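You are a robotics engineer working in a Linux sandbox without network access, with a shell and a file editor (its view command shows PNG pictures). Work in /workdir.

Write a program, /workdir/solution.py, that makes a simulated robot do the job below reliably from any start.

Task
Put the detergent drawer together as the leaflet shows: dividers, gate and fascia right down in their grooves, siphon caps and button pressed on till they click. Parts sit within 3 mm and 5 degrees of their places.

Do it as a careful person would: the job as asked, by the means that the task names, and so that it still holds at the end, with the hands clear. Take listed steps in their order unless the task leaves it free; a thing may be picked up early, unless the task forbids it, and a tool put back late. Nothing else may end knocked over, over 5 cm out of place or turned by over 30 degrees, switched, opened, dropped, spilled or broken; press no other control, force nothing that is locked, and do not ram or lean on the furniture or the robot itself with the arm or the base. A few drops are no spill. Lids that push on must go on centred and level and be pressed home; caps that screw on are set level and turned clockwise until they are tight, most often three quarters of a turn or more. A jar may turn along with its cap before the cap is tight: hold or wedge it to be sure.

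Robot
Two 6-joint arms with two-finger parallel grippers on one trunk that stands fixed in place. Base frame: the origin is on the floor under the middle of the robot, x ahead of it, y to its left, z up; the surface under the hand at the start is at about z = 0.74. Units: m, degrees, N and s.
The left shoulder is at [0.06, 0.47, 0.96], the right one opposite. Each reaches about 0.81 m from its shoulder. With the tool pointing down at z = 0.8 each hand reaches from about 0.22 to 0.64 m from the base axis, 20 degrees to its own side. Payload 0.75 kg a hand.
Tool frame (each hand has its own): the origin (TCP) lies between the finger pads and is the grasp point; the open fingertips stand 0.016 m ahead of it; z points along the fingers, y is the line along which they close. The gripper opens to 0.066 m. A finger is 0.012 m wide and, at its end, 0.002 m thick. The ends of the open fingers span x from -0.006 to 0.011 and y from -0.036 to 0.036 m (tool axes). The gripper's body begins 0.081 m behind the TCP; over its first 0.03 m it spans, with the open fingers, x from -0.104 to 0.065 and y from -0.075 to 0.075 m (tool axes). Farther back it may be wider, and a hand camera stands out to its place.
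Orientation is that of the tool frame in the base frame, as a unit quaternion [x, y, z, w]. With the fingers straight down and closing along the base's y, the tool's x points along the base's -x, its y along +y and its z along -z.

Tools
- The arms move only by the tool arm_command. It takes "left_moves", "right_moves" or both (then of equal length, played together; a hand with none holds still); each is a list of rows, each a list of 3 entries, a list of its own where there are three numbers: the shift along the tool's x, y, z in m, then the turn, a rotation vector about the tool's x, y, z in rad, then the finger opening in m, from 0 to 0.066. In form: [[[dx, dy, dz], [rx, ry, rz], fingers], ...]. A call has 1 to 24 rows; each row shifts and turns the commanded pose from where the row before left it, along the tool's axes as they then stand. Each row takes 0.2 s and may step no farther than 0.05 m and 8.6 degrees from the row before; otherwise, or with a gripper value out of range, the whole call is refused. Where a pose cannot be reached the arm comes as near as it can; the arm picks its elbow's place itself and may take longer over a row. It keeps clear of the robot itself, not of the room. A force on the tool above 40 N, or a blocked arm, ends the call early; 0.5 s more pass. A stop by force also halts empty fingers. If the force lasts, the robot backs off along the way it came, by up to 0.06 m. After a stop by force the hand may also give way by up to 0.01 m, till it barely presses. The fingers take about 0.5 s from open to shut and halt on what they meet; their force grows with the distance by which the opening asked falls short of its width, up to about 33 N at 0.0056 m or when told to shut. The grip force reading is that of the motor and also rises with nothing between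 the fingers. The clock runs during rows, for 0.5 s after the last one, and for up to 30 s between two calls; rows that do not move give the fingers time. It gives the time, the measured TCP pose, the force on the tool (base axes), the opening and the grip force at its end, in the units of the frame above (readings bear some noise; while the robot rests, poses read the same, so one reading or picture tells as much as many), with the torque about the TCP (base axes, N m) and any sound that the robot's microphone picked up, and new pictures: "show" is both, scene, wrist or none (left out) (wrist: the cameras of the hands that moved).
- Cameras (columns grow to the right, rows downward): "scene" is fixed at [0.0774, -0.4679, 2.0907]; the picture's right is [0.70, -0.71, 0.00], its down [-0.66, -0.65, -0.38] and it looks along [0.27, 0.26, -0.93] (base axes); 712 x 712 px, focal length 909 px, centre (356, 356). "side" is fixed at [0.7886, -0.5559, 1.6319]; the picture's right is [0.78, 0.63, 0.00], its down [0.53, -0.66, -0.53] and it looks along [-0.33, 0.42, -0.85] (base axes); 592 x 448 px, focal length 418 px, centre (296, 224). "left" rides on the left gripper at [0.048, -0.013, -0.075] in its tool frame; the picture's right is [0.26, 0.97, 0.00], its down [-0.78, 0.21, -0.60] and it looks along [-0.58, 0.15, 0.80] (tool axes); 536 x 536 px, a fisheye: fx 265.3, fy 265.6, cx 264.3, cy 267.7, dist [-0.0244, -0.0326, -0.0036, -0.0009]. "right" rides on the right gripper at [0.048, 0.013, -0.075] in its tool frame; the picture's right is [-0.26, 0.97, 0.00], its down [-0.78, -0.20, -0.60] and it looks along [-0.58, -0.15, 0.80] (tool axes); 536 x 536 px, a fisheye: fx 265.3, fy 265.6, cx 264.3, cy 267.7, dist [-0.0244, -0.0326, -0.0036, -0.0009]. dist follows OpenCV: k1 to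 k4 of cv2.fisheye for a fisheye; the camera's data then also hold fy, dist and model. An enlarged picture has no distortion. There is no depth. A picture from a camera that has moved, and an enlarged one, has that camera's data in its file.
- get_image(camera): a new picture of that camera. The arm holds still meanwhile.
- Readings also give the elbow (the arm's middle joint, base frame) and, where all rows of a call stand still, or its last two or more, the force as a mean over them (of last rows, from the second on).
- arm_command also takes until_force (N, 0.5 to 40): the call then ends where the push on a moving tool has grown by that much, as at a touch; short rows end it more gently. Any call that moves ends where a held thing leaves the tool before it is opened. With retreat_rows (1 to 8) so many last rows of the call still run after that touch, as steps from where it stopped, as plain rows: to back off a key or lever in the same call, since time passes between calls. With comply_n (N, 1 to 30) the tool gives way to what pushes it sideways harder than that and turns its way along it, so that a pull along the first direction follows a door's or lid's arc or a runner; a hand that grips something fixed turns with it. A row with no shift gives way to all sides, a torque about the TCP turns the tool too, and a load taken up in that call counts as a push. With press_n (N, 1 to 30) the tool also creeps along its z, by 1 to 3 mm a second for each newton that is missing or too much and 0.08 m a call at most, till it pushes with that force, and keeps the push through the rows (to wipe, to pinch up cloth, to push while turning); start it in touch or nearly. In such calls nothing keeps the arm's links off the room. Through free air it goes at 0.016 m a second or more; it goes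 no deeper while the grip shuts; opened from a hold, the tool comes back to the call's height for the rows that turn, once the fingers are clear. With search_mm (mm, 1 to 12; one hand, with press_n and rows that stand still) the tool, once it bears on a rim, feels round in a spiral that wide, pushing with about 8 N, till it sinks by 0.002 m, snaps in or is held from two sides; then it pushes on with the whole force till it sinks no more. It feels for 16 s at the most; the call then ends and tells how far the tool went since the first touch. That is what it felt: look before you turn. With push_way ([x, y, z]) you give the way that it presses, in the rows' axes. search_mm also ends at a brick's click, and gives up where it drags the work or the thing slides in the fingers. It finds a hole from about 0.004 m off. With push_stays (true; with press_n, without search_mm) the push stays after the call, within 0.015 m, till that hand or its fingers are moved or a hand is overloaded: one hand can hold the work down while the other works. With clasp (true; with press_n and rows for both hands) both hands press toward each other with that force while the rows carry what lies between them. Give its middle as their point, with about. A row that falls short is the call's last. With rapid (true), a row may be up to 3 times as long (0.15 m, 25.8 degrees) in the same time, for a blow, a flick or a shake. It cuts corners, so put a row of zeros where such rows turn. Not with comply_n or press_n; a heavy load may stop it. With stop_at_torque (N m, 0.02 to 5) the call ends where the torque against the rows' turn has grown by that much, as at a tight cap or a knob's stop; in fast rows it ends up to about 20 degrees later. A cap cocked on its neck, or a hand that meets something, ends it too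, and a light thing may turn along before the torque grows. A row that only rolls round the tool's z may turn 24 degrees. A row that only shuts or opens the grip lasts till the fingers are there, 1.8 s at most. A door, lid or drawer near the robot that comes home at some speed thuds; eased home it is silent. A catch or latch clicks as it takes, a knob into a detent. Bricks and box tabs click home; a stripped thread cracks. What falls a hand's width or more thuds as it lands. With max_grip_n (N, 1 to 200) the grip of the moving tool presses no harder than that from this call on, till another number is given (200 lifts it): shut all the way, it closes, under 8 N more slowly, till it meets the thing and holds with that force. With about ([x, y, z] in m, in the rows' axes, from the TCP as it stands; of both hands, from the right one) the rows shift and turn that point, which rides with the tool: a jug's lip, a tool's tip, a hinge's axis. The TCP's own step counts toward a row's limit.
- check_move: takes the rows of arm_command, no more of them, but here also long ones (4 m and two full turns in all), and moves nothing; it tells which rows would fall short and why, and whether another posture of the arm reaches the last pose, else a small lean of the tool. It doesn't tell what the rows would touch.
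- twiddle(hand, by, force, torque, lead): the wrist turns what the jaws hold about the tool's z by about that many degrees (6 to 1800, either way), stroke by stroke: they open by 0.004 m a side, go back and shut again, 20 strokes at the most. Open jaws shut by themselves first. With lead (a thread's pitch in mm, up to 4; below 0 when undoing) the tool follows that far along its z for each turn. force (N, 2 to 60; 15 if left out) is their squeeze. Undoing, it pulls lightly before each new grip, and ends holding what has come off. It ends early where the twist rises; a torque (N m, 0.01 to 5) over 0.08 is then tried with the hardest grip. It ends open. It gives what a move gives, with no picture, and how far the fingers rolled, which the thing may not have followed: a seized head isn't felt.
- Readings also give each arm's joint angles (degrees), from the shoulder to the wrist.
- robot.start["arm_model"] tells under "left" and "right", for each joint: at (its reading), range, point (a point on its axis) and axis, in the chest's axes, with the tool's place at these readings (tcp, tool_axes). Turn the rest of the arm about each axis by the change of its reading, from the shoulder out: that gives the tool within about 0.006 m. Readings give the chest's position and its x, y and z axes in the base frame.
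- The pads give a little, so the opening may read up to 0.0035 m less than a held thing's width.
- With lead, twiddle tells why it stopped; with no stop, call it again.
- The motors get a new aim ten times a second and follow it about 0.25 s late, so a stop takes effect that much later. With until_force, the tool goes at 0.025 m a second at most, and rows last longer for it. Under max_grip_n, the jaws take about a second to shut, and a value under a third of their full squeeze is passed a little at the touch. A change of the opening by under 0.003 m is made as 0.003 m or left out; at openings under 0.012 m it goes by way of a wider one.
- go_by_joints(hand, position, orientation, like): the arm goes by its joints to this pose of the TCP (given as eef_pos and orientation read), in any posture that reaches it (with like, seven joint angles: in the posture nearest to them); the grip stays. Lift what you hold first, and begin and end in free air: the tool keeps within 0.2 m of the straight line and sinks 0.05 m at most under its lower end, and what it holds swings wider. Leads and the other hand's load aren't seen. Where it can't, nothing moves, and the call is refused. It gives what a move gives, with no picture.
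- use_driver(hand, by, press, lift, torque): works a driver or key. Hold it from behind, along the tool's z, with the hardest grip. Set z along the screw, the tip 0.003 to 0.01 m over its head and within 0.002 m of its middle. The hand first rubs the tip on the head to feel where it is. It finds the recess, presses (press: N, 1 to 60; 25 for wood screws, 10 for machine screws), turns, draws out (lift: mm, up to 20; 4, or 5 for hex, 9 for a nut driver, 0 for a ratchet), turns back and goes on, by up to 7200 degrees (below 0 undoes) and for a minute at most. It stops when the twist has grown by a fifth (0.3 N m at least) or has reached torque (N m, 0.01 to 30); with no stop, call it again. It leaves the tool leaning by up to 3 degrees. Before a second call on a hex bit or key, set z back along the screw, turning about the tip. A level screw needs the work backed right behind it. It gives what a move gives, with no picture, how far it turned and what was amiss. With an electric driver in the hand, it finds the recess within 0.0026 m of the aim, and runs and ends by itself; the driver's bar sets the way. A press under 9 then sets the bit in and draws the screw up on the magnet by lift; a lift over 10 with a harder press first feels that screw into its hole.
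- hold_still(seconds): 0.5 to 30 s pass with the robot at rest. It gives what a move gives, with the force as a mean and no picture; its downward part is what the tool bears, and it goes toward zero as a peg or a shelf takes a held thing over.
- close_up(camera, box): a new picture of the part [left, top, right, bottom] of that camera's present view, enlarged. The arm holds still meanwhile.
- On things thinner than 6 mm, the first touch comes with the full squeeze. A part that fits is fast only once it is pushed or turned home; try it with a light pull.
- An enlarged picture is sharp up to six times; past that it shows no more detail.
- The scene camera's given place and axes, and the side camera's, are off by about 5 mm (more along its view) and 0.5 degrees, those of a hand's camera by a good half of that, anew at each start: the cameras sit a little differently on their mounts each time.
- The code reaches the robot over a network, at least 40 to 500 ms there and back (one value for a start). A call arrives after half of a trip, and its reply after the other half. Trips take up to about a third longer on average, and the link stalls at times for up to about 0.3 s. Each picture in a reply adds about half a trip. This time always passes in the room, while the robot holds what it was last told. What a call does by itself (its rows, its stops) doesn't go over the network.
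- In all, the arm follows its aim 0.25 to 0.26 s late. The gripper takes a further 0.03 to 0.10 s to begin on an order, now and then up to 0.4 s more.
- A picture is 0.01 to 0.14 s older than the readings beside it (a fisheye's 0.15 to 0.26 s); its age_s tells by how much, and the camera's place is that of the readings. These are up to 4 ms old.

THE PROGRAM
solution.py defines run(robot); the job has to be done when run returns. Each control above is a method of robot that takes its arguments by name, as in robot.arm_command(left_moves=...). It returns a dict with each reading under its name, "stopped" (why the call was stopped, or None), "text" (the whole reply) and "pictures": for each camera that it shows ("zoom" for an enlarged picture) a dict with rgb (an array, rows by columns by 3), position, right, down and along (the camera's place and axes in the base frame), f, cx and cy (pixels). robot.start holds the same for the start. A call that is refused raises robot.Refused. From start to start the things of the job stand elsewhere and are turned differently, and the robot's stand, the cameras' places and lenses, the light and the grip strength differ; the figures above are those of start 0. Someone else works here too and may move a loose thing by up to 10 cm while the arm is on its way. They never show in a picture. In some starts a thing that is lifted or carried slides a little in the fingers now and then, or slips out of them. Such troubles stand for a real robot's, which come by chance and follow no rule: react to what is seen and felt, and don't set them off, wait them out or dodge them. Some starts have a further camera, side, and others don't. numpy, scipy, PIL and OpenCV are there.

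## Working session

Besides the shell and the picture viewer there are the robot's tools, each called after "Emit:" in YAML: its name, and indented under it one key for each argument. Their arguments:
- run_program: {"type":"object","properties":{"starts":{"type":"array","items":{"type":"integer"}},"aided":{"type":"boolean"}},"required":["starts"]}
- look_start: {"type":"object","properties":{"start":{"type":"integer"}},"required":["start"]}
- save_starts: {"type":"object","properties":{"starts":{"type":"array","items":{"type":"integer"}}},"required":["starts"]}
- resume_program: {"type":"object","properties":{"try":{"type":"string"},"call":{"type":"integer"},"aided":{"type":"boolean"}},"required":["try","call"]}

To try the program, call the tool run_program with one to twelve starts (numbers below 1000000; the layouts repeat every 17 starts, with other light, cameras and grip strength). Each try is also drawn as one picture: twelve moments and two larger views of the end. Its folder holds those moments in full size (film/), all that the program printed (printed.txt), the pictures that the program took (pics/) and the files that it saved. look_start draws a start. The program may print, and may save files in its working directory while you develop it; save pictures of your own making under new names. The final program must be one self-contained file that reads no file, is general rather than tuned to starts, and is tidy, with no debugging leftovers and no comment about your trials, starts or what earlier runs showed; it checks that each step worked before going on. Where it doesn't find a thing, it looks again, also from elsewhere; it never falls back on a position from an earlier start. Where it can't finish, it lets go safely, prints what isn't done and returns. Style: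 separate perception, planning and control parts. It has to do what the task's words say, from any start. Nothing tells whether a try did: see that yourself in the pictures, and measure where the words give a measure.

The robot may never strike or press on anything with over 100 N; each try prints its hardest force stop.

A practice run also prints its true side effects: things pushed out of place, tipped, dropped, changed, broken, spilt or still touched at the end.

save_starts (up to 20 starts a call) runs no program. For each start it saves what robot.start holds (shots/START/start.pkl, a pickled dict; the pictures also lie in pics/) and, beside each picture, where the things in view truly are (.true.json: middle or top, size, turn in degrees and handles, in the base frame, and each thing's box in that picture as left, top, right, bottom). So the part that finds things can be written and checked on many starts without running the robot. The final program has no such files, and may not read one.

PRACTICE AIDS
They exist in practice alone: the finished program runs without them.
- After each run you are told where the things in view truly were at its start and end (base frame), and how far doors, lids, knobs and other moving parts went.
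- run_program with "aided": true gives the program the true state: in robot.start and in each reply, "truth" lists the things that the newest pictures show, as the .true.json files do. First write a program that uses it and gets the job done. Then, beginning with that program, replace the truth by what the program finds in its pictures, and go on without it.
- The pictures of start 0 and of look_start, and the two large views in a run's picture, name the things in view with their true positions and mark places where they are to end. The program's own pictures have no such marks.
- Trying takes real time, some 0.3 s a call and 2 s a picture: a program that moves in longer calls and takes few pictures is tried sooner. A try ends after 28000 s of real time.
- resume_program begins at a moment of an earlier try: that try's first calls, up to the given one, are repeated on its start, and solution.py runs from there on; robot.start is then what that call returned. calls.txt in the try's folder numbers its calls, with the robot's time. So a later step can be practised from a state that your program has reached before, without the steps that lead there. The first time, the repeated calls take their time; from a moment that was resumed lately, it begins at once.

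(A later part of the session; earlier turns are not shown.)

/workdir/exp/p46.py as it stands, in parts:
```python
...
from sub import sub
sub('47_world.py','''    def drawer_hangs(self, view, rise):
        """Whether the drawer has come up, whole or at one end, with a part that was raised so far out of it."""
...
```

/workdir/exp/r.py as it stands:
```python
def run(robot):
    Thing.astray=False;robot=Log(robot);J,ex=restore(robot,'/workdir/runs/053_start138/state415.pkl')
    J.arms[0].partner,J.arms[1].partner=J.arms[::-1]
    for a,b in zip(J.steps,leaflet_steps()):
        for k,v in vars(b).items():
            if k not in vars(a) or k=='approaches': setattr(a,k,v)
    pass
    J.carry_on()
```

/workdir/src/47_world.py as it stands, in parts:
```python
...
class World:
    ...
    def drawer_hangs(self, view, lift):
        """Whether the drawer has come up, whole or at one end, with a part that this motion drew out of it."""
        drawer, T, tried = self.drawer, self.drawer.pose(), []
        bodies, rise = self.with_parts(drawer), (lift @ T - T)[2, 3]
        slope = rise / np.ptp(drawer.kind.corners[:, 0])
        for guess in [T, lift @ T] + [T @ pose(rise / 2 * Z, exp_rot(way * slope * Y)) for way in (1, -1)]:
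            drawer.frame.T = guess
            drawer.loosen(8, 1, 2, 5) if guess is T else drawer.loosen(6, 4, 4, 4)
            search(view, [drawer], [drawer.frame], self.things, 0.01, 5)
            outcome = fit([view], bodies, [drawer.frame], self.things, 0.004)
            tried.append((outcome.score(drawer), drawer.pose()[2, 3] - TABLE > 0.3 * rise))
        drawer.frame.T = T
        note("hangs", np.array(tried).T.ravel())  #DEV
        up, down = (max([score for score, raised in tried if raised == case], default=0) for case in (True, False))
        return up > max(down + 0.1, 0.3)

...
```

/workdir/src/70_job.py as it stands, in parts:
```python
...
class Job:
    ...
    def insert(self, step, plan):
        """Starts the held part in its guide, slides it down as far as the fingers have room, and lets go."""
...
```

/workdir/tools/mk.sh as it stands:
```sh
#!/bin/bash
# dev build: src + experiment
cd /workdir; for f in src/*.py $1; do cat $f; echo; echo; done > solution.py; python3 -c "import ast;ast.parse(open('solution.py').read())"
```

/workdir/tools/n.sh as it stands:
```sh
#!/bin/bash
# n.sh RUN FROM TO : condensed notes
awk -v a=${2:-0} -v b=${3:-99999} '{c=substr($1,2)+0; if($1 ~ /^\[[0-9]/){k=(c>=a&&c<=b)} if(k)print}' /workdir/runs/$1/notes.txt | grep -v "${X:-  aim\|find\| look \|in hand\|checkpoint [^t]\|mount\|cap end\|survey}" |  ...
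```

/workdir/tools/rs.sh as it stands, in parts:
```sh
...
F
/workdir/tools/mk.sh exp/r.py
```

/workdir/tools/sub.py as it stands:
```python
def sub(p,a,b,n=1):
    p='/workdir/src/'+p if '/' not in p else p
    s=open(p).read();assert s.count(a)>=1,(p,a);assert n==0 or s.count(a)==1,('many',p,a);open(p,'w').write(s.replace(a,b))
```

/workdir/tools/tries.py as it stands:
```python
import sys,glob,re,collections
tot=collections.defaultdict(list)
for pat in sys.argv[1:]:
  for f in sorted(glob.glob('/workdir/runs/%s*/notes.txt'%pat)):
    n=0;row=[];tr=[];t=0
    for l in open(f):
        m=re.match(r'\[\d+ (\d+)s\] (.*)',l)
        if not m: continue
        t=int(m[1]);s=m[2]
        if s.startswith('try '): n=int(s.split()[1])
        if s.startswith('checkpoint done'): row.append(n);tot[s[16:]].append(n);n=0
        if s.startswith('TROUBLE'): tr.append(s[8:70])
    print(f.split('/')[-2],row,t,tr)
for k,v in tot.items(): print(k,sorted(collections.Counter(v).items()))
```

```bash
cd /workdir && python3 - <<'EOF'
import sys; sys.path.insert(0,'/workdir/tools')
from sub import sub
sub('47_world.py','return up > max(down + 0.1, 0.3)','return up > max(1.5 * down, 0.3)')
EOF
cat tools/rs.sh; sed -n '/^class Entry/,$p' src/55_stations.py
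```

```text
#!/bin/bash
# rs.sh RUN CALL : build a solution that resumes from a checkpoint
cat > /workdir/exp/r.py <<F
def run(robot):
    Thing.astray=False;robot=Log(robot);J,ex=restore(robot,'/workdir/runs/$1/state$(printf %03d $2).pkl')
    J.arms[0].partner,J.arms[1].partner=J.arms[::-1]
    for a,b in zip(J.steps,leaflet_steps()):
        for k,v in vars(b).items():
            if k not in vars(a) or k=='approaches': setattr(a,k,v)
    ${3:-pass}
    J.carry_on()
F
/workdir/tools/mk.sh exp/r.py
class Entry:
    """A held part's way into its guide; poses and shifts of the part are in the drawer's frame."""

    HEDGES = ((0, 0), (0, 0), (-2.5, 0), (2.5, 0), (0, 1.8), (0, -1.8), (-4.5, 0), (4.5, 0))

    def __init__(self, step, plan, drawer):
        self.step, self.arm, self.thing, self.drawer = step, plan.arm, plan.thing, drawer
        self.goal = inverse(drawer.pose()) @ plan.goal
        self.sight = (self.goal @ inverse(self.thing.frame.T) @ self.arm.camera.frame.T)[:3, 3] - self.goal[:3, 3]
        self.vary()

    def vary(self):
        """Chooses the step's next try: each approach in turn, with the aim moved along or across the line of sight."""
        approaches = sorted(self.step.approaches, key=lambda approach: -approach.low @ self.sight)
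        tries = list(itertools.product(self.HEDGES, approaches))
        (along, across), self.approach = tries[self.step.tries % len(tries)]
        self.feet = np.array([self.approach.low, -self.approach.low]) @ self.goal[:3, :3]
        x, y = unit(self.sight[:2])
        shift = self.approach.play * (along * x - across * y, along * y + across * x)
        self.mouth = self.approach.start(shifted(self.goal, np.r_[shift, self.step.entry]))

    def way(self):
        return self.drawer.pose()[:3, :3] @ self.approach.way

    def tool_for(self, T):
        return self.drawer.pose() @ T @ inverse(self.thing.frame.T)

    def tool_before(self, distance):
        return self.tool_for(shifted(self.mouth, -distance * self.approach.way))

    def tool_aloft(self):
        return shifted(self.tool_before(0.009), 0.024 * Z)

    def feet_from(self, T):
        return apply(inverse(self.drawer.pose()) @ self.thing.pose(), self.feet) - apply(T, self.feet)

    def off_line(self):
        """How far the feet, going on as they are, would miss their marks, in shares of the play."""
        misses, way = self.feet_from(self.mouth), self.approach.way
        return np.abs((misses - misses[:, 2:] / way[2] * way)[:, :2] / self.approach.play).max()

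    def depths(self):
        return self.step.entry - self.feet_from(self.goal)[:, 2]

    def depth(self):
        return self.depths().min()

    def tips_over(self):
        """Whether the high corner hangs while the low one goes on, so that the part turns between the pads."""
        leeway = 0.0012 + np.radians(0.8) * 2 * norm(self.approach.low)
        return np.subtract(*self.depths()) > np.ptp(apply(self.mouth, self.feet)[:, 2]) + leeway

    def hangs(self):
        """Whether a tilted part's low corner has stayed on top of its guide."""
        return bool(self.approach.tilt) and self.depths()[0] < 0.66 * self.approach.depth

    def in_guide(self):
        return np.abs(self.feet_from(self.goal)[:, :2]).max() < (0.007 if self.step.clicks else 0.0035)

    def region(self):
        guide = apply(self.drawer.pose() @ self.goal, self.thing.kind.corners)
        return np.vstack([self.thing.corners(), guide, cube(guide.mean(0), 0.04)])

    def detail(self):
        """What to enlarge besides: a small part, or the end of the fascia that enters first."""
        foot = apply(self.drawer.pose() @ self.mouth, self.feet[0])
        if self.step.clicks:
            return np.vstack([self.thing.corners(), cube(foot, 0.006)])
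        if self.step.name == "fascia":
            return cube(foot + 0.02 * Z, 0.025)
```

```bash
cd /workdir && tools/rs.sh 055_start147 62 && echo ok
```

```text
ok
```

Emit:
resume_program:
  try: "runs/055_start147"
  call: 62

```text
start 147: the program ran to its end; ended at 1113 s after 446 calls; force stops 0; side effects: none; picture: runs/056_start147/film.png
truly, at the start (base frame, m): detergent drawer middle [0.471, -0.011, 0.764], turned 179.0 degrees; long divider middle [0.592, -0.314, 0.771], turned -90.0 degrees; short divider middle [0.519, 0.193, 0.771], turned -99.0 degrees; short divider middle [0.509, 0.129, 0.771], turned -99.0 degrees; liquid gate middle [0.405, 0.179, 0.776], turned -99.0 degrees; softener cover middle [0.523, -0.445, 0.759], turned 89.0 degrees; drawer fascia middle [0.481, 0.268, 0.784], turned -99.0 degrees; siphon cap middle [0.423, -0.225, 0.757], turned -19.0 degrees; siphon cap middle [0.368, -0.289, 0.757], turned -37.0 degrees; release button middle [0.369, -0.415, 0.757], turned -147.0 degrees; divider board middle [0.471, 0.206, 0.75], turned -99.0 degrees; yellow t-shirt middle [0.725, 0.464, 0.775], its own corners (two of the hem, then the upper outer ends) [[0.73, 0.544, 0.742], [0.748, 0.468, 0.741], [0.627, 0.447, 0.741], [0.798, 0.524, 0.743]], the middle of its top edge [0.672, 0.372, 0.742], 17% lying open
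truly, at the end (base frame, m): detergent drawer middle [0.48, -0.072, 0.764], turned -51.0 degrees; long divider middle [0.481, -0.073, 0.766], turned -51.0 degrees; short divider middle [0.527, -0.084, 0.766], turned 129.0 degrees; short divider middle [0.48, -0.027, 0.766], turned 129.0 degrees; liquid gate middle [0.452, -0.082, 0.771], turned -51.0 degrees; softener cover middle [0.527, -0.085, 0.792], turned -51.0 degrees; drawer fascia middle [0.406, 0.019, 0.775], turned -51.0 degrees; siphon cap middle [0.549, -0.113, 0.766], turned 83.0 degrees; siphon cap middle [0.503, -0.056, 0.766], turned 83.0 degrees; release button middle [0.521, -0.167, 0.785], turned -51.0 degrees
The drawer is put together.
```

```bash
cd /workdir && tools/n.sh 056_start147 0 130 | head -50
```

```text
[62 160s] next long divider -0.9 -0.9 best -0.7
[64 163s] rel [-7.58 -2.47 29.36 -7.53 -3.9 33.68] 11.5
[64 163s] try 1 [111.5 0. 0. ] False
[66 166s] rel [-7.36 0.44 6.78 -7.31 0.35 11.14] 1.6
[71 176s] rel [-2.31 0.22 0.65 -2.23 -0.18 6.67] 0.3
[73 179s] rel [-0.2 0.58 -8.81 -0.1 -1.34 -2.27] 3.0
[73 179s] down 0.000
[75 184s] rel [ -0.69 0.01 -42.38 -0.6 -1.81 -36.26] 21.7
[78 188s] off seat long divider 0.46 [ 0.1 -0.21 -0.22] -0.078
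[78 188s] next short divider -9.3 -9.4 best -1.1
[78 188s] station [ 0.4 -0.03] 78 -2.2 -2.2
[83 220s] slide to [ 0.4 -0.03] 78.355 11
[83 220s] take drawer left -9.39 lean 15.0 [113.5 23.22 45. ] 0.003 0.013
[91 234s] gripped [-0.7 0.56 -0.64] 0.002
[97 247s] slid to [ 0.4 -0.02] 77.323
[97 247s] next short divider -2.1 -2.1 best -1.1
[100 257s] take short divider left -2.5 lean 24.0 [ 5.27 -0. 40.4 ] 0.003 0.013
[111 281s] gripped [ 0.25 0.68 -1.4 ] 0.001
[116 289s] rel [-0.75 11.07 26.41 -0.53 10.82 31.61] 11.9
[116 289s] try 1 [ 0. -26.5 0. ] False
[118 292s] rel [-1.05 8.15 6.57 -1.05 7.99 10.61] 1.8
[120 295s] rel [-0.17 5.72 2.85 -0.12 5.48 7.87] 0.9
[122 298s] rel [-0.43 0.42 -6.98 0.33 0.16 -1.81] 3.2
[122 298s] down 0.000
[124 303s] rel [ -0.21 0.14 -42.73 -0.15 0.14 -42.7 ] 32.5
[127 308s] off seat short divider 0.54 [-0.06 0.06 2.05] 2.132
```

```bash
cd /workdir && tools/mk.sh exp/e21.py && cat exp/e21.py
```

```text
def run(robot):
    robot=Log(robot);J=Job(robot);J.run()
```

Emit:
run_program:
  starts: [147,152,153,154,155,156,157,158]

```text
start 147: the program ran to its end; ended at 1021 s after 458 calls; force stops 0; side effects: none; picture: runs/057_start147/film.png
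truly, at the start (base frame, m): detergent drawer middle [0.471, -0.011, 0.764], turned 179.0 degrees; long divider middle [0.592, -0.314, 0.771], turned -90.0 degrees; short divider middle [0.519, 0.193, 0.771], turned -99.0 degrees; short divider middle [0.509, 0.129, 0.771], turned -99.0 degrees; liquid gate middle [0.405, 0.179, 0.776], turned -99.0 degrees; softener cover middle [0.523, -0.445, 0.759], turned 89.0 degrees; drawer fascia middle [0.481, 0.268, 0.784], turned -99.0 degrees; siphon cap middle [0.423, -0.225, 0.757], turned -19.0 degrees; siphon cap middle [0.368, -0.289, 0.757], turned -37.0 degrees; release button middle [0.369, -0.415, 0.757], turned -147.0 degrees; divider board middle [0.471, 0.206, 0.75], turned -99.0 degrees; yellow t-shirt middle [0.725, 0.464, 0.775], its own corners (two of the hem, then the upper outer ends) [[0.73, 0.544, 0.742], [0.748, 0.468, 0.741], [0.627, 0.447, 0.741], [0.798, 0.524, 0.743]], the middle of its top edge [0.672, 0.372, 0.742], 17% lying open
truly, at the end (base frame, m): detergent drawer middle [0.396, -0.048, 0.764], turned -102.0 degrees; long divider middle [0.396, -0.048, 0.766], turned -102.0 degrees; short divider middle [0.416, -0.092, 0.766], turned 78.0 degrees; short divider middle [0.432, -0.019, 0.766], turned 78.0 degrees; liquid gate middle [0.371, -0.032, 0.771], turned -102.0 degrees; softener cover middle [0.416, -0.091, 0.792], turned 78.0 degrees; drawer fascia middle [0.421, 0.067, 0.775], turned -102.0 degrees; siphon cap middle [0.408, -0.128, 0.766], turned 1.0 degrees; siphon cap middle [0.423, -0.055, 0.766], turned 34.0 degrees; release button middle [0.348, -0.139, 0.785], turned -102.0 degrees
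The drawer is put together.

start 152: the program ran to its end; ended at 1032 s after 481 calls; force stops 0; side effects: none; picture: runs/057_start152/film.png
truly, at the start (base frame, m): detergent drawer middle [0.448, -0.152, 0.764], turned 139.0 degrees; long divider middle [0.52, -0.438, 0.771], turned -90.0 degrees; short divider middle [0.504, 0.108, 0.771], turned -94.0 degrees; short divider middle [0.499, 0.044, 0.771], turned -94.0 degrees; liquid gate middle [0.392, 0.084, 0.776], turned -94.0 degrees; softener cover middle [0.44, -0.438, 0.759], turned -90.0 degrees; drawer fascia middle [0.457, 0.213, 0.784], turned 96.0 degrees; siphon cap middle [0.303, -0.318, 0.748], turned -167.0 degrees; siphon cap middle [0.335, -0.431, 0.757], turned 164.0 degrees; release button middle [0.339, -0.551, 0.757], turned 83.0 degrees; divider board middle [0.455, 0.117, 0.75], turned -94.0 degrees; siphon board middle [0.435, -0.438, 0.751], turned -90.0 degrees
truly, at the end (base frame, m): detergent drawer middle [0.425, -0.133, 0.764], turned -33.0 degrees; long divider middle [0.425, -0.133, 0.766], turned -33.0 degrees; short divider middle [0.409, -0.09, 0.766], turned 148.0 degrees; short divider middle [0.472, -0.13, 0.766], turned 147.0 degrees; liquid gate middle [0.401, -0.151, 0.771], turned 147.0 degrees; softener cover middle [0.472, -0.13, 0.792], turned -33.0 degrees; drawer fascia middle [0.326, -0.069, 0.775], turned -33.0 degrees; siphon cap middle [0.441, -0.11, 0.766], turned 130.0 degrees; siphon cap middle [0.503, -0.15, 0.766], turned -10.0 degrees; release button middle [0.493, -0.21, 0.785], turned -33.0 degrees
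The drawer is put together.

start 153: the program ran to its end; ended at 950 s after 469 calls; force stops 0; side effects: none; picture: runs/057_start153/film.png
truly, at the start (base frame, m): detergent drawer middle [0.49, -0.169, 0.764], turned 8.0 degrees; long divider middle [0.589, -0.429, 0.771], turned -89.0 degrees; short divider middle [0.52, 0.149, 0.771], turned -93.0 degrees; short divider middle [0.517, 0.084, 0.771], turned -93.0 degrees; liquid gate middle [0.408, 0.121, 0.776], turned -93.0 degrees; softener cover middle [0.509, -0.43, 0.759], turned -89.0 degrees; drawer fascia middle [0.473, 0.219, 0.784], turned -93.0 degrees; siphon cap middle [0.454, -0.34, 0.757], turned 35.0 degrees; siphon cap middle [0.428, -0.386, 0.757], turned -33.0 degrees; release button middle [0.367, -0.494, 0.748], turned -157.0 degrees; siphon board middle [0.504, -0.43, 0.751], turned -89.0 degrees; divider board middle [0.47, 0.156, 0.75], turned -93.0 degrees; drawer leaflet middle [0.742, -0.03, 0.873], turned -88.0 degrees
truly, at the end (base frame, m): detergent drawer middle [0.421, -0.16, 0.764], turned -90.0 degrees; long divider middle [0.421, -0.16, 0.766], turned -90.0 degrees; short divider middle [0.449, -0.124, 0.766], turned 90.0 degrees; short divider middle [0.449, -0.198, 0.766], turned 90.0 degrees; liquid gate middle [0.392, -0.15, 0.771], turned 89.0 degrees; softener cover middle [0.449, -0.198, 0.792], turned 90.0 degrees; drawer fascia middle [0.422, -0.042, 0.775], turned -90.0 degrees; siphon cap middle [0.448, -0.235, 0.766], turned -75.0 degrees; siphon cap middle [0.449, -0.161, 0.766], turned -59.0 degrees; release button middle [0.392, -0.259, 0.785], turned -91.0 degrees
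the cover is not where it was
The drawer is put together.

start 154: the program ran to its end; ended at 991 s after 461 calls; force stops 0; side effects: none; picture: runs/057_start154/film.png
truly, at the start (base frame, m): detergent drawer middle [0.469, -0.045, 0.764], turned 58.0 degrees; long divider middle [0.574, -0.352, 0.771], turned -99.0 degrees; short divider middle [0.55, 0.217, 0.771], turned -88.0 degrees; short divider middle [0.553, 0.152, 0.771], turned -88.0 degrees; liquid gate middle [0.442, 0.18, 0.776], turned -88.0 degrees; softener cover middle [0.495, -0.339, 0.759], turned -99.0 degrees; drawer fascia middle [0.498, 0.283, 0.784], turned -88.0 degrees; siphon cap middle [0.372, -0.262, 0.754], turned 176.0 degrees; siphon cap middle [0.386, -0.297, 0.757], turned 26.0 degrees; release button middle [0.355, -0.371, 0.754], turned -66.0 degrees; divider board middle [0.5, 0.22, 0.75], turned -88.0 degrees; siphon board middle [0.49, -0.338, 0.751], turned -99.0 degrees
truly, at the end (base frame, m): detergent drawer middle [0.435, -0.048, 0.764], turned -81.0 degrees; long divider middle [0.435, -0.049, 0.766], turned -81.0 degrees; short divider middle [0.469, -0.082, 0.766], turned 99.0 degrees; short divider middle [0.457, -0.008, 0.766], turned 99.0 degrees; liquid gate middle [0.405, -0.043, 0.771], turned -81.0 degrees; softener cover middle [0.469, -0.081, 0.792], turned -81.0 degrees; drawer fascia middle [0.416, 0.068, 0.775], turned -81.0 degrees; siphon cap middle [0.474, -0.118, 0.766], turned -168.0 degrees; siphon cap middle [0.463, -0.045, 0.766], turned -46.0 degrees; release button middle [0.423, -0.151, 0.785], turned 99.0 degrees
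The drawer is put together.

start 155: the program ran to its end; ended at 996 s after 441 calls; force stops 0; side effects: none; picture: runs/057_start155/film.png
truly, at the start (base frame, m): detergent drawer middle [0.501, -0.12, 0.764], turned -17.0 degrees; long divider middle [0.59, -0.431, 0.771], turned -93.0 degrees; short divider middle [0.519, 0.165, 0.771], turned -95.0 degrees; short divider middle [0.513, 0.1, 0.771], turned -95.0 degrees; liquid gate middle [0.406, 0.142, 0.776], turned -95.0 degrees; softener cover middle [0.528, -0.368, 0.759], turned -92.0 degrees; drawer fascia middle [0.511, 0.263, 0.784], turned -96.0 degrees; siphon cap middle [0.389, -0.355, 0.757], turned -49.0 degrees; siphon cap middle [0.303, -0.442, 0.748], turned 12.0 degrees; release button middle [0.401, -0.491, 0.757], turned -175.0 degrees; divider board middle [0.47, 0.175, 0.75], turned -95.0 degrees; siphon board middle [0.505, -0.428, 0.751], turned -93.0 degrees
truly, at the end (base frame, m): detergent drawer middle [0.397, -0.073, 0.764], turned -98.0 degrees; long divider middle [0.397, -0.073, 0.766], turned -98.0 degrees; short divider middle [0.419, -0.115, 0.766], turned -98.0 degrees; short divider middle [0.43, -0.041, 0.766], turned 83.0 degrees; liquid gate middle [0.37, -0.059, 0.771], turned 82.0 degrees; softener cover middle [0.419, -0.115, 0.792], turned -98.0 degrees; drawer fascia middle [0.413, 0.043, 0.775], turned -98.0 degrees; siphon cap middle [0.424, -0.078, 0.766], turned 2.0 degrees; siphon cap middle [0.414, -0.151, 0.766], turned 135.0 degrees; release button middle [0.355, -0.167, 0.785], turned -98.0 degrees
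The drawer is put together.

start 156: the program ran to its end; ended at 1088 s after 507 calls; force stops 0; side effects: none; picture: runs/057_start156/film.png
truly, at the start (base frame, m): detergent drawer middle [0.459, -0.142, 0.764], turned 178.0 degrees; long divider middle [0.556, -0.439, 0.771], turned -91.0 degrees; short divider middle [0.535, 0.117, 0.771], turned -90.0 degrees; short divider middle [0.535, 0.052, 0.771], turned -90.0 degrees; liquid gate middle [0.425, 0.084, 0.776], turned -90.0 degrees; softener cover middle [0.476, -0.437, 0.759], turned -91.0 degrees; drawer fascia middle [0.556, 0.274, 0.775], turned 97.0 degrees; siphon cap middle [0.356, -0.342, 0.757], turned -94.0 degrees; siphon cap middle [0.366, -0.424, 0.757], turned -126.0 degrees; release button middle [0.445, -0.557, 0.757], turned -63.0 degrees; divider board middle [0.485, 0.122, 0.75], turned -90.0 degrees; siphon board middle [0.471, -0.437, 0.751], turned -91.0 degrees
truly, at the end (base frame, m): detergent drawer middle [0.466, -0.094, 0.764], turned -2.0 degrees; long divider middle [0.465, -0.094, 0.766], turned -2.0 degrees; short divider middle [0.43, -0.064, 0.766], turned 178.0 degrees; short divider middle [0.504, -0.067, 0.766], turned 178.0 degrees; liquid gate middle [0.454, -0.122, 0.771], turned 178.0 degrees; softener cover middle [0.505, -0.067, 0.792], turned -2.0 degrees; drawer fascia middle [0.348, -0.09, 0.775], turned -2.0 degrees; siphon cap middle [0.468, -0.066, 0.766], turned -105.0 degrees; siphon cap middle [0.541, -0.068, 0.766], turned -49.0 degrees; release button middle [0.563, -0.125, 0.785], turned -2.0 degrees
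The drawer is put together.

start 157: the program ran to its end; ended at 1001 s after 500 calls; force stops 0; side effects: none; picture: runs/057_start157/film.png
truly, at the start (base frame, m): detergent drawer middle [0.476, -0.039, 0.764], turned -138.0 degrees; long divider middle [0.491, -0.379, 0.771], turned -85.0 degrees; short divider middle [0.48, 0.217, 0.771], turned -92.0 degrees; short divider middle [0.478, 0.152, 0.771], turned -92.0 degrees; liquid gate middle [0.369, 0.187, 0.776], turned -92.0 degrees; softener cover middle [0.415, -0.382, 0.759], turned -102.0 degrees; drawer fascia middle [0.454, 0.334, 0.784], turned 98.0 degrees; siphon cap middle [0.357, -0.227, 0.757], turned -162.0 degrees; siphon cap middle [0.313, -0.299, 0.757], turned -99.0 degrees; release button middle [0.329, -0.45, 0.757], turned 147.0 degrees; divider board middle [0.43, 0.223, 0.75], turned -92.0 degrees; yellow t-shirt middle [0.675, 0.464, 0.775], its own corners (two of the hem, then the upper outer ends) [[0.68, 0.544, 0.742], [0.698, 0.468, 0.741], [0.577, 0.447, 0.741], [0.748, 0.524, 0.743]], the middle of its top edge [0.622, 0.372, 0.742], 17% lying open; siphon board middle [0.418, -0.33, 0.751], turned -86.0 degrees; drawer leaflet middle [0.721, -0.141, 0.873], turned -89.0 degrees
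truly, at the end (base frame, m): detergent drawer middle [0.403, -0.036, 0.764], turned -88.0 degrees; long divider middle [0.403, -0.036, 0.766], turned -88.0 degrees; short divider middle [0.43, 0.001, 0.766], turned 92.0 degrees; short divider middle [0.433, -0.073, 0.766], turned -88.0 degrees; liquid gate middle [0.375, -0.027, 0.771], turned 93.0 degrees; softener cover middle [0.433, -0.073, 0.792], turned 92.0 degrees; drawer fascia middle [0.398, 0.082, 0.775], turned -88.0 degrees; siphon cap middle [0.434, -0.11, 0.766], turned -11.0 degrees; siphon cap middle [0.431, -0.036, 0.766], turned -8.0 degrees; release button middle [0.38, -0.136, 0.785], turned -88.0 degrees
The drawer is put together.

start 158: the program ran to its end; ended at 487 s after 204 calls; force stops 0; side effects: none; picture: runs/057_start158/film.png
truly, at the start (base frame, m): detergent drawer middle [0.503, -0.089, 0.764], turned -156.0 degrees; long divider middle [0.603, -0.345, 0.771], turned -77.0 degrees; short divider middle [0.591, 0.164, 0.771], turned -84.0 degrees; short divider middle [0.598, 0.099, 0.771], turned -84.0 degrees; liquid gate middle [0.485, 0.119, 0.776], turned -84.0 degrees; softener cover middle [0.555, -0.44, 0.759], turned 91.0 degrees; drawer fascia middle [0.467, 0.327, 0.749], turned -99.0 degrees; siphon cap middle [0.401, -0.344, 0.757], turned 22.0 degrees; siphon cap middle [0.431, -0.419, 0.757], turned 25.0 degrees; release button middle [0.478, -0.517, 0.748], turned 4.0 degrees; divider board middle [0.541, 0.163, 0.75], turned -84.0 degrees
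truly, at the end (base frame, m): detergent drawer middle [0.474, -0.032, 0.764], turned 4.0 degrees; long divider middle [0.474, -0.032, 0.766], turned 4.0 degrees; short divider middle [0.437, -0.006, 0.766], turned -176.0 degrees; short divider middle [0.562, 0.062, 0.75], turned 105.0 degrees; liquid gate middle [0.489, 0.112, 0.776], turned -84.0 degrees; softener cover middle [0.555, -0.44, 0.759], turned 91.0 degrees; drawer fascia middle [0.467, 0.327, 0.749], turned -99.0 degrees; siphon cap middle [0.4, -0.343, 0.757], turned 137.0 degrees; siphon cap middle [0.43, -0.418, 0.757], turned 127.0 degrees; release button middle [0.478, -0.517, 0.748], turned 4.0 degrees
the short divider is not where it was
there is no way to get the short divider to its place
there is no way to get the short divider to its place
there is no way to get the short divider to its place
there is no way to get the short divider to its place
there is no way to get the short divider to its place
there is no way to get the short divider to its place
there is no way to get the short divider to its place
there is no way to get the short divider to its place
Not done: short divider, gate, cap, cap, cover, button, fascia
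```

```bash
cd /workdir; python3 tools/tries.py 057; tools/n.sh 057_start158 100 204 | head -70
```

```text
057_start147 [1, 1, 1, 1, 1, 1, 1, 1, 1] 1018 []
057_start152 [1, 1, 1, 1, 1, 1, 1, 1, 1] 1030 []
057_start153 [1, 1, 1, 1, 1, 2, 1, 1, 1] 949 ['the cover is not where it was']
057_start154 [1, 1, 1, 1, 1, 1, 1, 1, 1] 989 []
057_start155 [1, 1, 1, 1, 1, 1, 1, 1, 1] 992 []
057_start156 [1, 1, 1, 1, 1, 1, 1, 1, 1] 1085 []
057_start157 [1, 1, 1, 1, 1, 1, 1, 1, 1] 999 []
057_start158 [1, 1] 271 ['the short divider is not where it was', 'there is no way to get the short divider to its place', 'there is no way to get the short divider to its place', 'there is no way to get the short divider to its place', 'there is no way to get the short divider to its place', 'there is no way to get the short divider to its place', 'there is no way to get the short divider to its place', 'there is no way to get the short divider to its place', 'there is no way to get the short divider to its place']
long divider [(1, 8)]
short divider [(1, 15)]
gate [(1, 7)]
cap [(1, 13), (2, 1)]
cover [(1, 7)]
button [(1, 7)]
fascia [(1, 7)]
[101 240s] off seat short divider 0.4 [0.06 0.07 1.36] 1.435
[101 240s] next short divider -7.0 -6.9 best -6.3
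[106 261s] TROUBLE the short divider is not where it was
[106 261s] checkpoint trouble
[116 271s] next short divider None -inf best -inf
[116 271s] TROUBLE there is no way to get the short divider to its place
[116 271s] checkpoint trouble
[128 271s] next short divider None -inf best -inf
[128 271s] TROUBLE there is no way to get the short divider to its place
[128 271s] checkpoint trouble
[140 271s] next short divider None -inf best -inf
[140 271s] TROUBLE there is no way to get the short divider to its place
[140 271s] checkpoint trouble
[148 271s] next short divider None -inf best -inf
[148 271s] TROUBLE there is no way to get the short divider to its place
[148 271s] checkpoint trouble
[156 271s] next short divider None -inf best -inf
[156 271s] TROUBLE there is no way to get the short divider to its place
[156 271s] checkpoint trouble
[168 271s] next short divider None -inf best -inf
[168 271s] TROUBLE there is no way to get the short divider to its place
[168 271s] checkpoint trouble
[180 271s] next short divider None -inf best -inf
[180 271s] TROUBLE there is no way to get the short divider to its place
[180 271s] checkpoint trouble
[188 271s] next short divider None -inf best -inf
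[188 271s] TROUBLE there is no way to get the short divider to its place
[188 271s] checkpoint trouble
```

View /workdir/runs/057_start158/film.png

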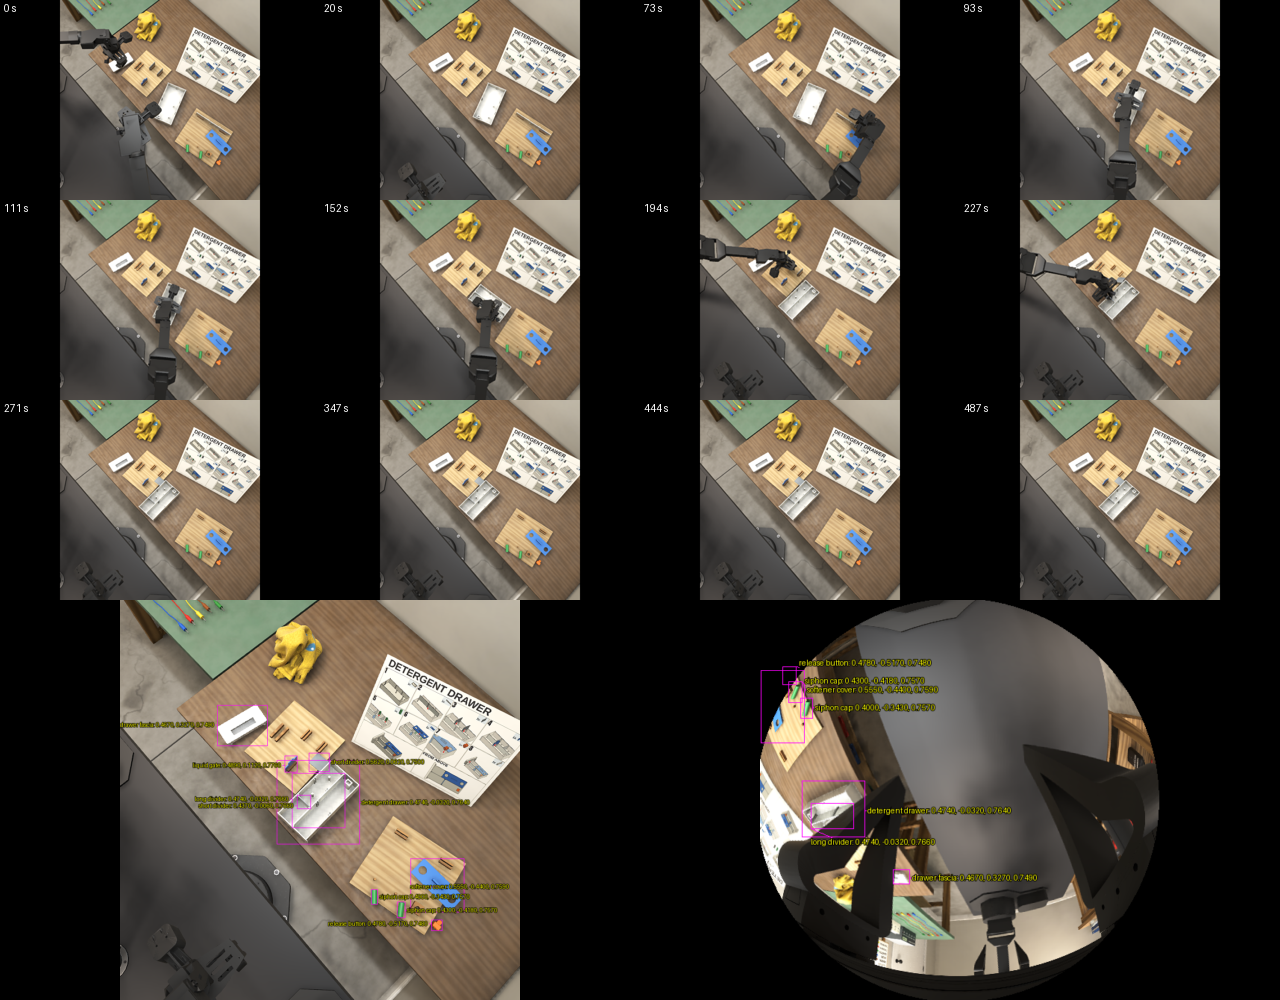

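```bash
cd /workdir && sed -n '/^\[9[0-9] /,/^\[128 /p' runs/057_start158/notes.txt | cut -c1-260 | head -70; sed -n 98,110p runs/057_start158/calls.txt | cut -c1-200; ls runs/057_start158/ | tr '\n' ' '
```

```text
[90 220s]   in hand [0. 0. 0. 0. 0. 0.]
[90 220s] look 19 [ 2.13 -0.17 -0.81 -0.39  0.42  0.09] drawe:0.68 long :0.47 short:0.48
[90 220s] rel [-0.56  6.3  31.6  -0.32  5.99 37.33] 20.4
[90 220s] try 1 [  0.  -26.5   0. ] False
[91 223s]   aim [-2.06  0.93 -0.09 -0.11  0.25  0.16] [-7.   7.   0.4]
[92 223s] look 20 [ 0.16  0.3  -0.29  0.13 -0.07  0.09] drawe:0.68 long :0.46 short:0.51
[92 223s] rel [ 1.6   7.21  7.27  1.87  6.98 12.26] 3.1
[93 226s]   aim [ 0.49  0.18  0.36  0.08  0.25 -0.05] [-5.5  8.1  1.9]
[94 226s] look 21 [-0.03  0.08  0.07 -0.08  0.02 -0.01] drawe:0.69 long :0.49 short:0.52
[94 226s] rel [-0.67  4.7   2.64 -0.68  4.52  7.07] 1.1
[96 230s]   in hand [0. 0. 0. 0. 0. 0.]
[96 230s] look 22 [-0.25  0.04 -0.03  0.2   0.74  0.07] drawe:0.67 long :0.50 short:0.50
[96 230s] rel [ 0.1   0.51 -7.22  0.17  0.35 -3.15] 3.9
[96 230s] down 0.0005
[98 235s]   in hand [0. 0. 0. 0. 0. 0.]
[98 235s] look 23 [-0.19  0.14  0.14  0.    0.13  0.02] drawe:0.65 long :0.50 short:0.51
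[98 235s] rel [ -0.04   0.18 -42.36   0.12   0.18 -42.55] 32.4
[100 240s] checkpoint released
[101 240s] look 24 [-1.15  3.47 -0.42  0.1  -0.14  0.01] drawe:0.72 divid:0.83 long :0.45 short:0.40
[101 240s] off seat short divider 0.4 [0.06 0.07 1.36] 1.4352956601323321
[101 240s] checkpoint done short divider
[101 240s] next short divider -7.0 -6.9 best -6.3
[106 261s] look 25 [-2.45 -4.46 -1.11  0.32 -0.35  0.16] drawe:0.71 divid:0.70 gate:0.10 long :0.46 short:0.46 short:0.15
[106 261s] TROUBLE the short divider is not where it was
[106 261s] checkpoint trouble
[116 271s] find siphon board 0.68 [ 0.52 -0.36  0.75] [0. 0. 1.]
[116 271s] find divider board 0.72 [0.54 0.16 0.75] [-0. -0.  1.]
[116 271s] find leaflet 0.71 [ 0.82 -0.13  0.87] [-0.   -0.01  1.  ]
[116 271s] find cover 0.8 [ 0.56 -0.44  0.76] [-0.  0.  1.]
[116 271s] find gate 0.57 [0.49 0.11 0.78] [-0.    0.09  1.  ]
[116 271s] find cap 0.82 [ 0.43 -0.42  0.76] [-0.99  0.12  0.  ]
[116 271s] find cap 0.78 [ 0.4  -0.34  0.76] [-0.92  0.39 -0.04]
[116 271s] find button 0.68 [ 0.48 -0.52  0.75] [-1.    0.01  0.  ]
[116 271s] find fascia 0.87 [0.46 0.33 0.75] [-1.  0.  0.]
[116 271s] find short divider 0.64 [0.56 0.06 0.75] [-0.  1.  0.]
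[116 271s] survey [('drawer', np.float64(0.77)), ('long divider', np.float64(0.46)), ('short divider', np.float64(0.46)), ('divider board', np.float64(0.72)), ('siphon board', np.float64(0.68)), ('leaflet', np.float64(0.71)), ('cover', np.float64(0.8)), ('gate
[116 271s] next short divider None -inf best -inf
[116 271s] TROUBLE there is no way to get the short divider to its place
[116 271s] checkpoint trouble
[128 271s] find siphon board 0.64 [ 0.52 -0.36  0.75] [-0.  0.  1.]
98 235.6 s close_up
99 238.5 s arm_command
100 240.6 s arm_command
101 240.8 s close_up
102 246.4 s arm_command
103 252.4 s arm_command
104 257.9 s arm_command
105 261.8 s arm_command
106 262.0 s close_up
107 266.2 s arm_command
108 271.3 s arm_command
109 271.5 s get_image
110 271.8 s close_up
calls.txt film film.png log.pkl look001.jpg look001.pkl look002.jpg look002.pkl look003.jpg look003.pkl look004.jpg look004.pkl look004d.jpg look005.jpg look005.pkl look006.jpg look006.pkl look007.jpg look007.pkl look008.jpg look008.pkl look009.jpg look009.pkl look010.jpg look010.pkl look011.jpg look011.pkl look012.jpg look012.pkl look013.jpg look013.pkl look014.jpg look014.pkl look015.jpg look015.pkl look016.jpg look016.pkl look017.jpg look017.pkl look018.jpg look018.pkl look018d.jpg look019.jpg look019.pkl look020.jpg look020.pkl look021.jpg look021.pkl look022.jpg look022.pkl look023.jpg look023.pkl look024.jpg look024.pkl look025.jpg look025.pkl notes.txt pics printed.txt solution.py state020.pkl state037.pkl state050.pkl state051.pkl state089.pkl state100.pkl state101.pkl state106.pkl state116.pkl state128.pkl state140.pkl state148.pkl state156.pkl state168.pkl state180.pkl state188.pkl 
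```

```bash
cd /workdir && ls runs/057_start158/pics | sed -n '1,400p' | tr '\n' ' ' | cut -c1-1500; tools/v.sh 057_start158 3 560 17 18 24 25; python3 - <<'EOF'
import pickle
L=pickle.load(open('/workdir/runs/057_start158/log.pkl','rb')) if 0 else None
EOF
cat src/05_dev.py | head -50
```

```text
000_left.json 000_left.png 000_right.json 000_right.png 000_scene.json 000_scene.png 000_side.json 000_side.png 003_zoom.json 003_zoom.png 005_zoom.json 005_zoom.png 010_zoom.json 010_zoom.png 012_zoom.json 012_zoom.png 015_scene.json 015_scene.png 016_zoom.json 016_zoom.png 017_zoom.json 017_zoom.png 018_zoom.json 018_zoom.png 019_zoom.json 019_zoom.png 020_zoom.json 020_zoom.png 021_zoom.json 021_zoom.png 022_zoom.json 022_zoom.png 028_zoom.json 028_zoom.png 033_zoom.json 033_zoom.png 036_zoom.json 036_zoom.png 041_zoom.json 041_zoom.png 042_zoom.json 042_zoom.png 046_zoom.json 046_zoom.png 049_zoom.json 049_zoom.png 054_zoom.json 054_zoom.png 056_zoom.json 056_zoom.png 059_zoom.json 059_zoom.png 063_zoom.json 063_zoom.png 067_zoom.json 067_zoom.png 071_zoom.json 071_zoom.png 073_zoom.json 073_zoom.png 084_zoom.json 084_zoom.png 091_zoom.json 091_zoom.png 095_zoom.json 095_zoom.png 098_zoom.json 098_zoom.png 106_zoom.json 106_zoom.png 107_zoom.json 107_zoom.png 111_zoom.json 111_zoom.png 113_zoom.json 113_zoom.png 116_zoom.json 116_zoom.png 118_zoom.json 118_zoom.png 120_zoom.json 120_zoom.png 124_zoom.json 124_zoom.png 130_zoom.json 130_zoom.png 133_scene.json 133_scene.png 134_zoom.json 134_zoom.png 135_zoom.json 135_zoom.png 136_zoom.json 136_zoom.png 137_zoom.json 137_zoom.png 138_zoom.json 138_zoom.png 139_zoom.json 139_zoom.png 140_zoom.json 140_zoom.png 141_scene.json 141_scene.png 142_zoom.json 142_zoom.png 143_zoom.json 143_zoom.png 144_zoom.json 144_zoom.png 145_z
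import pickle as _pickle, time as _time  #DEV
np.set_printoptions(precision=2, suppress=True, linewidth=200)  #DEV
_dev = dict(n=0, calls=0, f=None, on=False, t=0)  #DEV
def note(*words):  #DEV
    if _dev['on']:  #DEV
        _dev['f'] = _dev['f'] or open('notes.txt', 'w')  #DEV
        print('[%d %ds]' % (_dev['calls'], _dev['t']), *words, file=_dev['f'], flush=True)  #DEV
def show(views, outcome, arm, seen):  #DEV
    if not _dev['on']: return  #DEV
    _dev['n'] += 1  #DEV
    for view, tag in zip(views, ('', 'd', 'e')):  #DEV
        k = 1.5 if view.size[0] < 800 else 1  #DEV
        im = cv2.resize(np.clip(view.rgb[:, :, ::-1], 0, 255).astype(np.uint8), None, fx=k, fy=k, interpolation=cv2.INTER_CUBIC)  #DEV
        for g in outcome.groups:  #DEV
            for p, q in zip(view.project(apply(g.body.frame.world(), g.points)), g.support(1.2 * g.pitch)) if g.view is view else ():  #DEV
                cv2.circle(im, tuple(int(v) for v in ((p + 0.5) * k - 0.5) * 16), 18, (0, 200, 0) if q > 0.4 else (0, 0, 255), -1, cv2.LINE_AA, 4)  #DEV
        cv2.putText(im, '%d c%d' % (_dev['n'], _dev['calls']), (5, 25), 0, 0.9, (255, 0, 255), 2)  #DEV
        cv2.imwrite('look%03d%s.jpg' % (_dev['n'], tag), im)  #DEV
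    _pickle.dump(dict(call=_dev['calls'], things=[(t.name, t.pose(), t.held, t.seated) for t in seen], camera=view.frame.world(), tool=arm and arm.tool(), width=arm and arm.width, f=view.f, centre=view.centre), open('look%03d.pkl' % _dev['n'], 'wb'))  #DEV
    note('look', _dev['n'], arm and difference(arm.frame.expected, arm.frame.T) / MM_DEG, ' '.join('%s:%.2f' % (t.name[:5], t.score) for t in seen if outcome.amount(t) > 8))  #DEV
class Log:  #DEV
    def __init__(s, robot):  #DEV
        s.r = robot; s.start = robot.start; s.Refused = robot.Refused; s.f = open('log.pkl', 'wb'); _dev['on'] = True  #DEV
        s.dump('start', {}, robot.start)  #DEV
    def dump(s, name, kw, r):  #DEV
        d = dict(r); d['pictures'] = {k: {a: b for a, b in v.items() if a != 'rgb'} for k, v in r.get('pictures', {}).items()}  #DEV
        _pickle.dump((name, kw, d, _time.time()), s.f); s.f.flush(); _dev['t'] = r.get('time', _dev['t'])  #DEV
    def __getattr__(s, name):  #DEV
        def f(**kw):  #DEV
            r = getattr(s.r, name)(**kw); _dev['calls'] += 1; s.dump(name, kw, r)  #DEV
            return r  #DEV
        return f  #DEV
def checkpoint(job, label='', **extra):  #DEV
    if not _dev['on']: return  #DEV
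    class P(_pickle.Pickler):  #DEV
        def persistent_id(s, o):  #DEV
            if isinstance(o, Log): return ('robot', 0)  #DEV
            if isinstance(o, type) and globals().get(o.__name__) is o and o.__module__ == Log.__module__: return ('class', o.__name__)  #DEV
            if isinstance(o, Kind): return ('kind', [k for k, v in KINDS.items() if v is o][0])  #DEV
            if isinstance(o, list):  #DEV
                for k, v in KINDS.items():  #DEV
                    if v.solids is o: return ('solids', k)  #DEV
    with open('state%03d.pkl' % _dev['calls'], 'wb') as f: P(f, 2).dump((job, extra, _dev['calls'], _dev['n']))  #DEV
    note('checkpoint', label)  #DEV
def restore(robot, path):  #DEV
    class U(_pickle.Unpickler):  #DEV
        def persistent_load(s, p):  #DEV
            return robot if p[0] == 'robot' else globals().get(p[1], Job) if p[0] == 'class' else KINDS[p[1]] if p[0] == 'kind' else KINDS[p[1]].solids  #DEV
    job, extra, _dev['calls'], _dev['n'] = U(open(path, 'rb')).load()  #DEV
    return job, extra  #DEV
```

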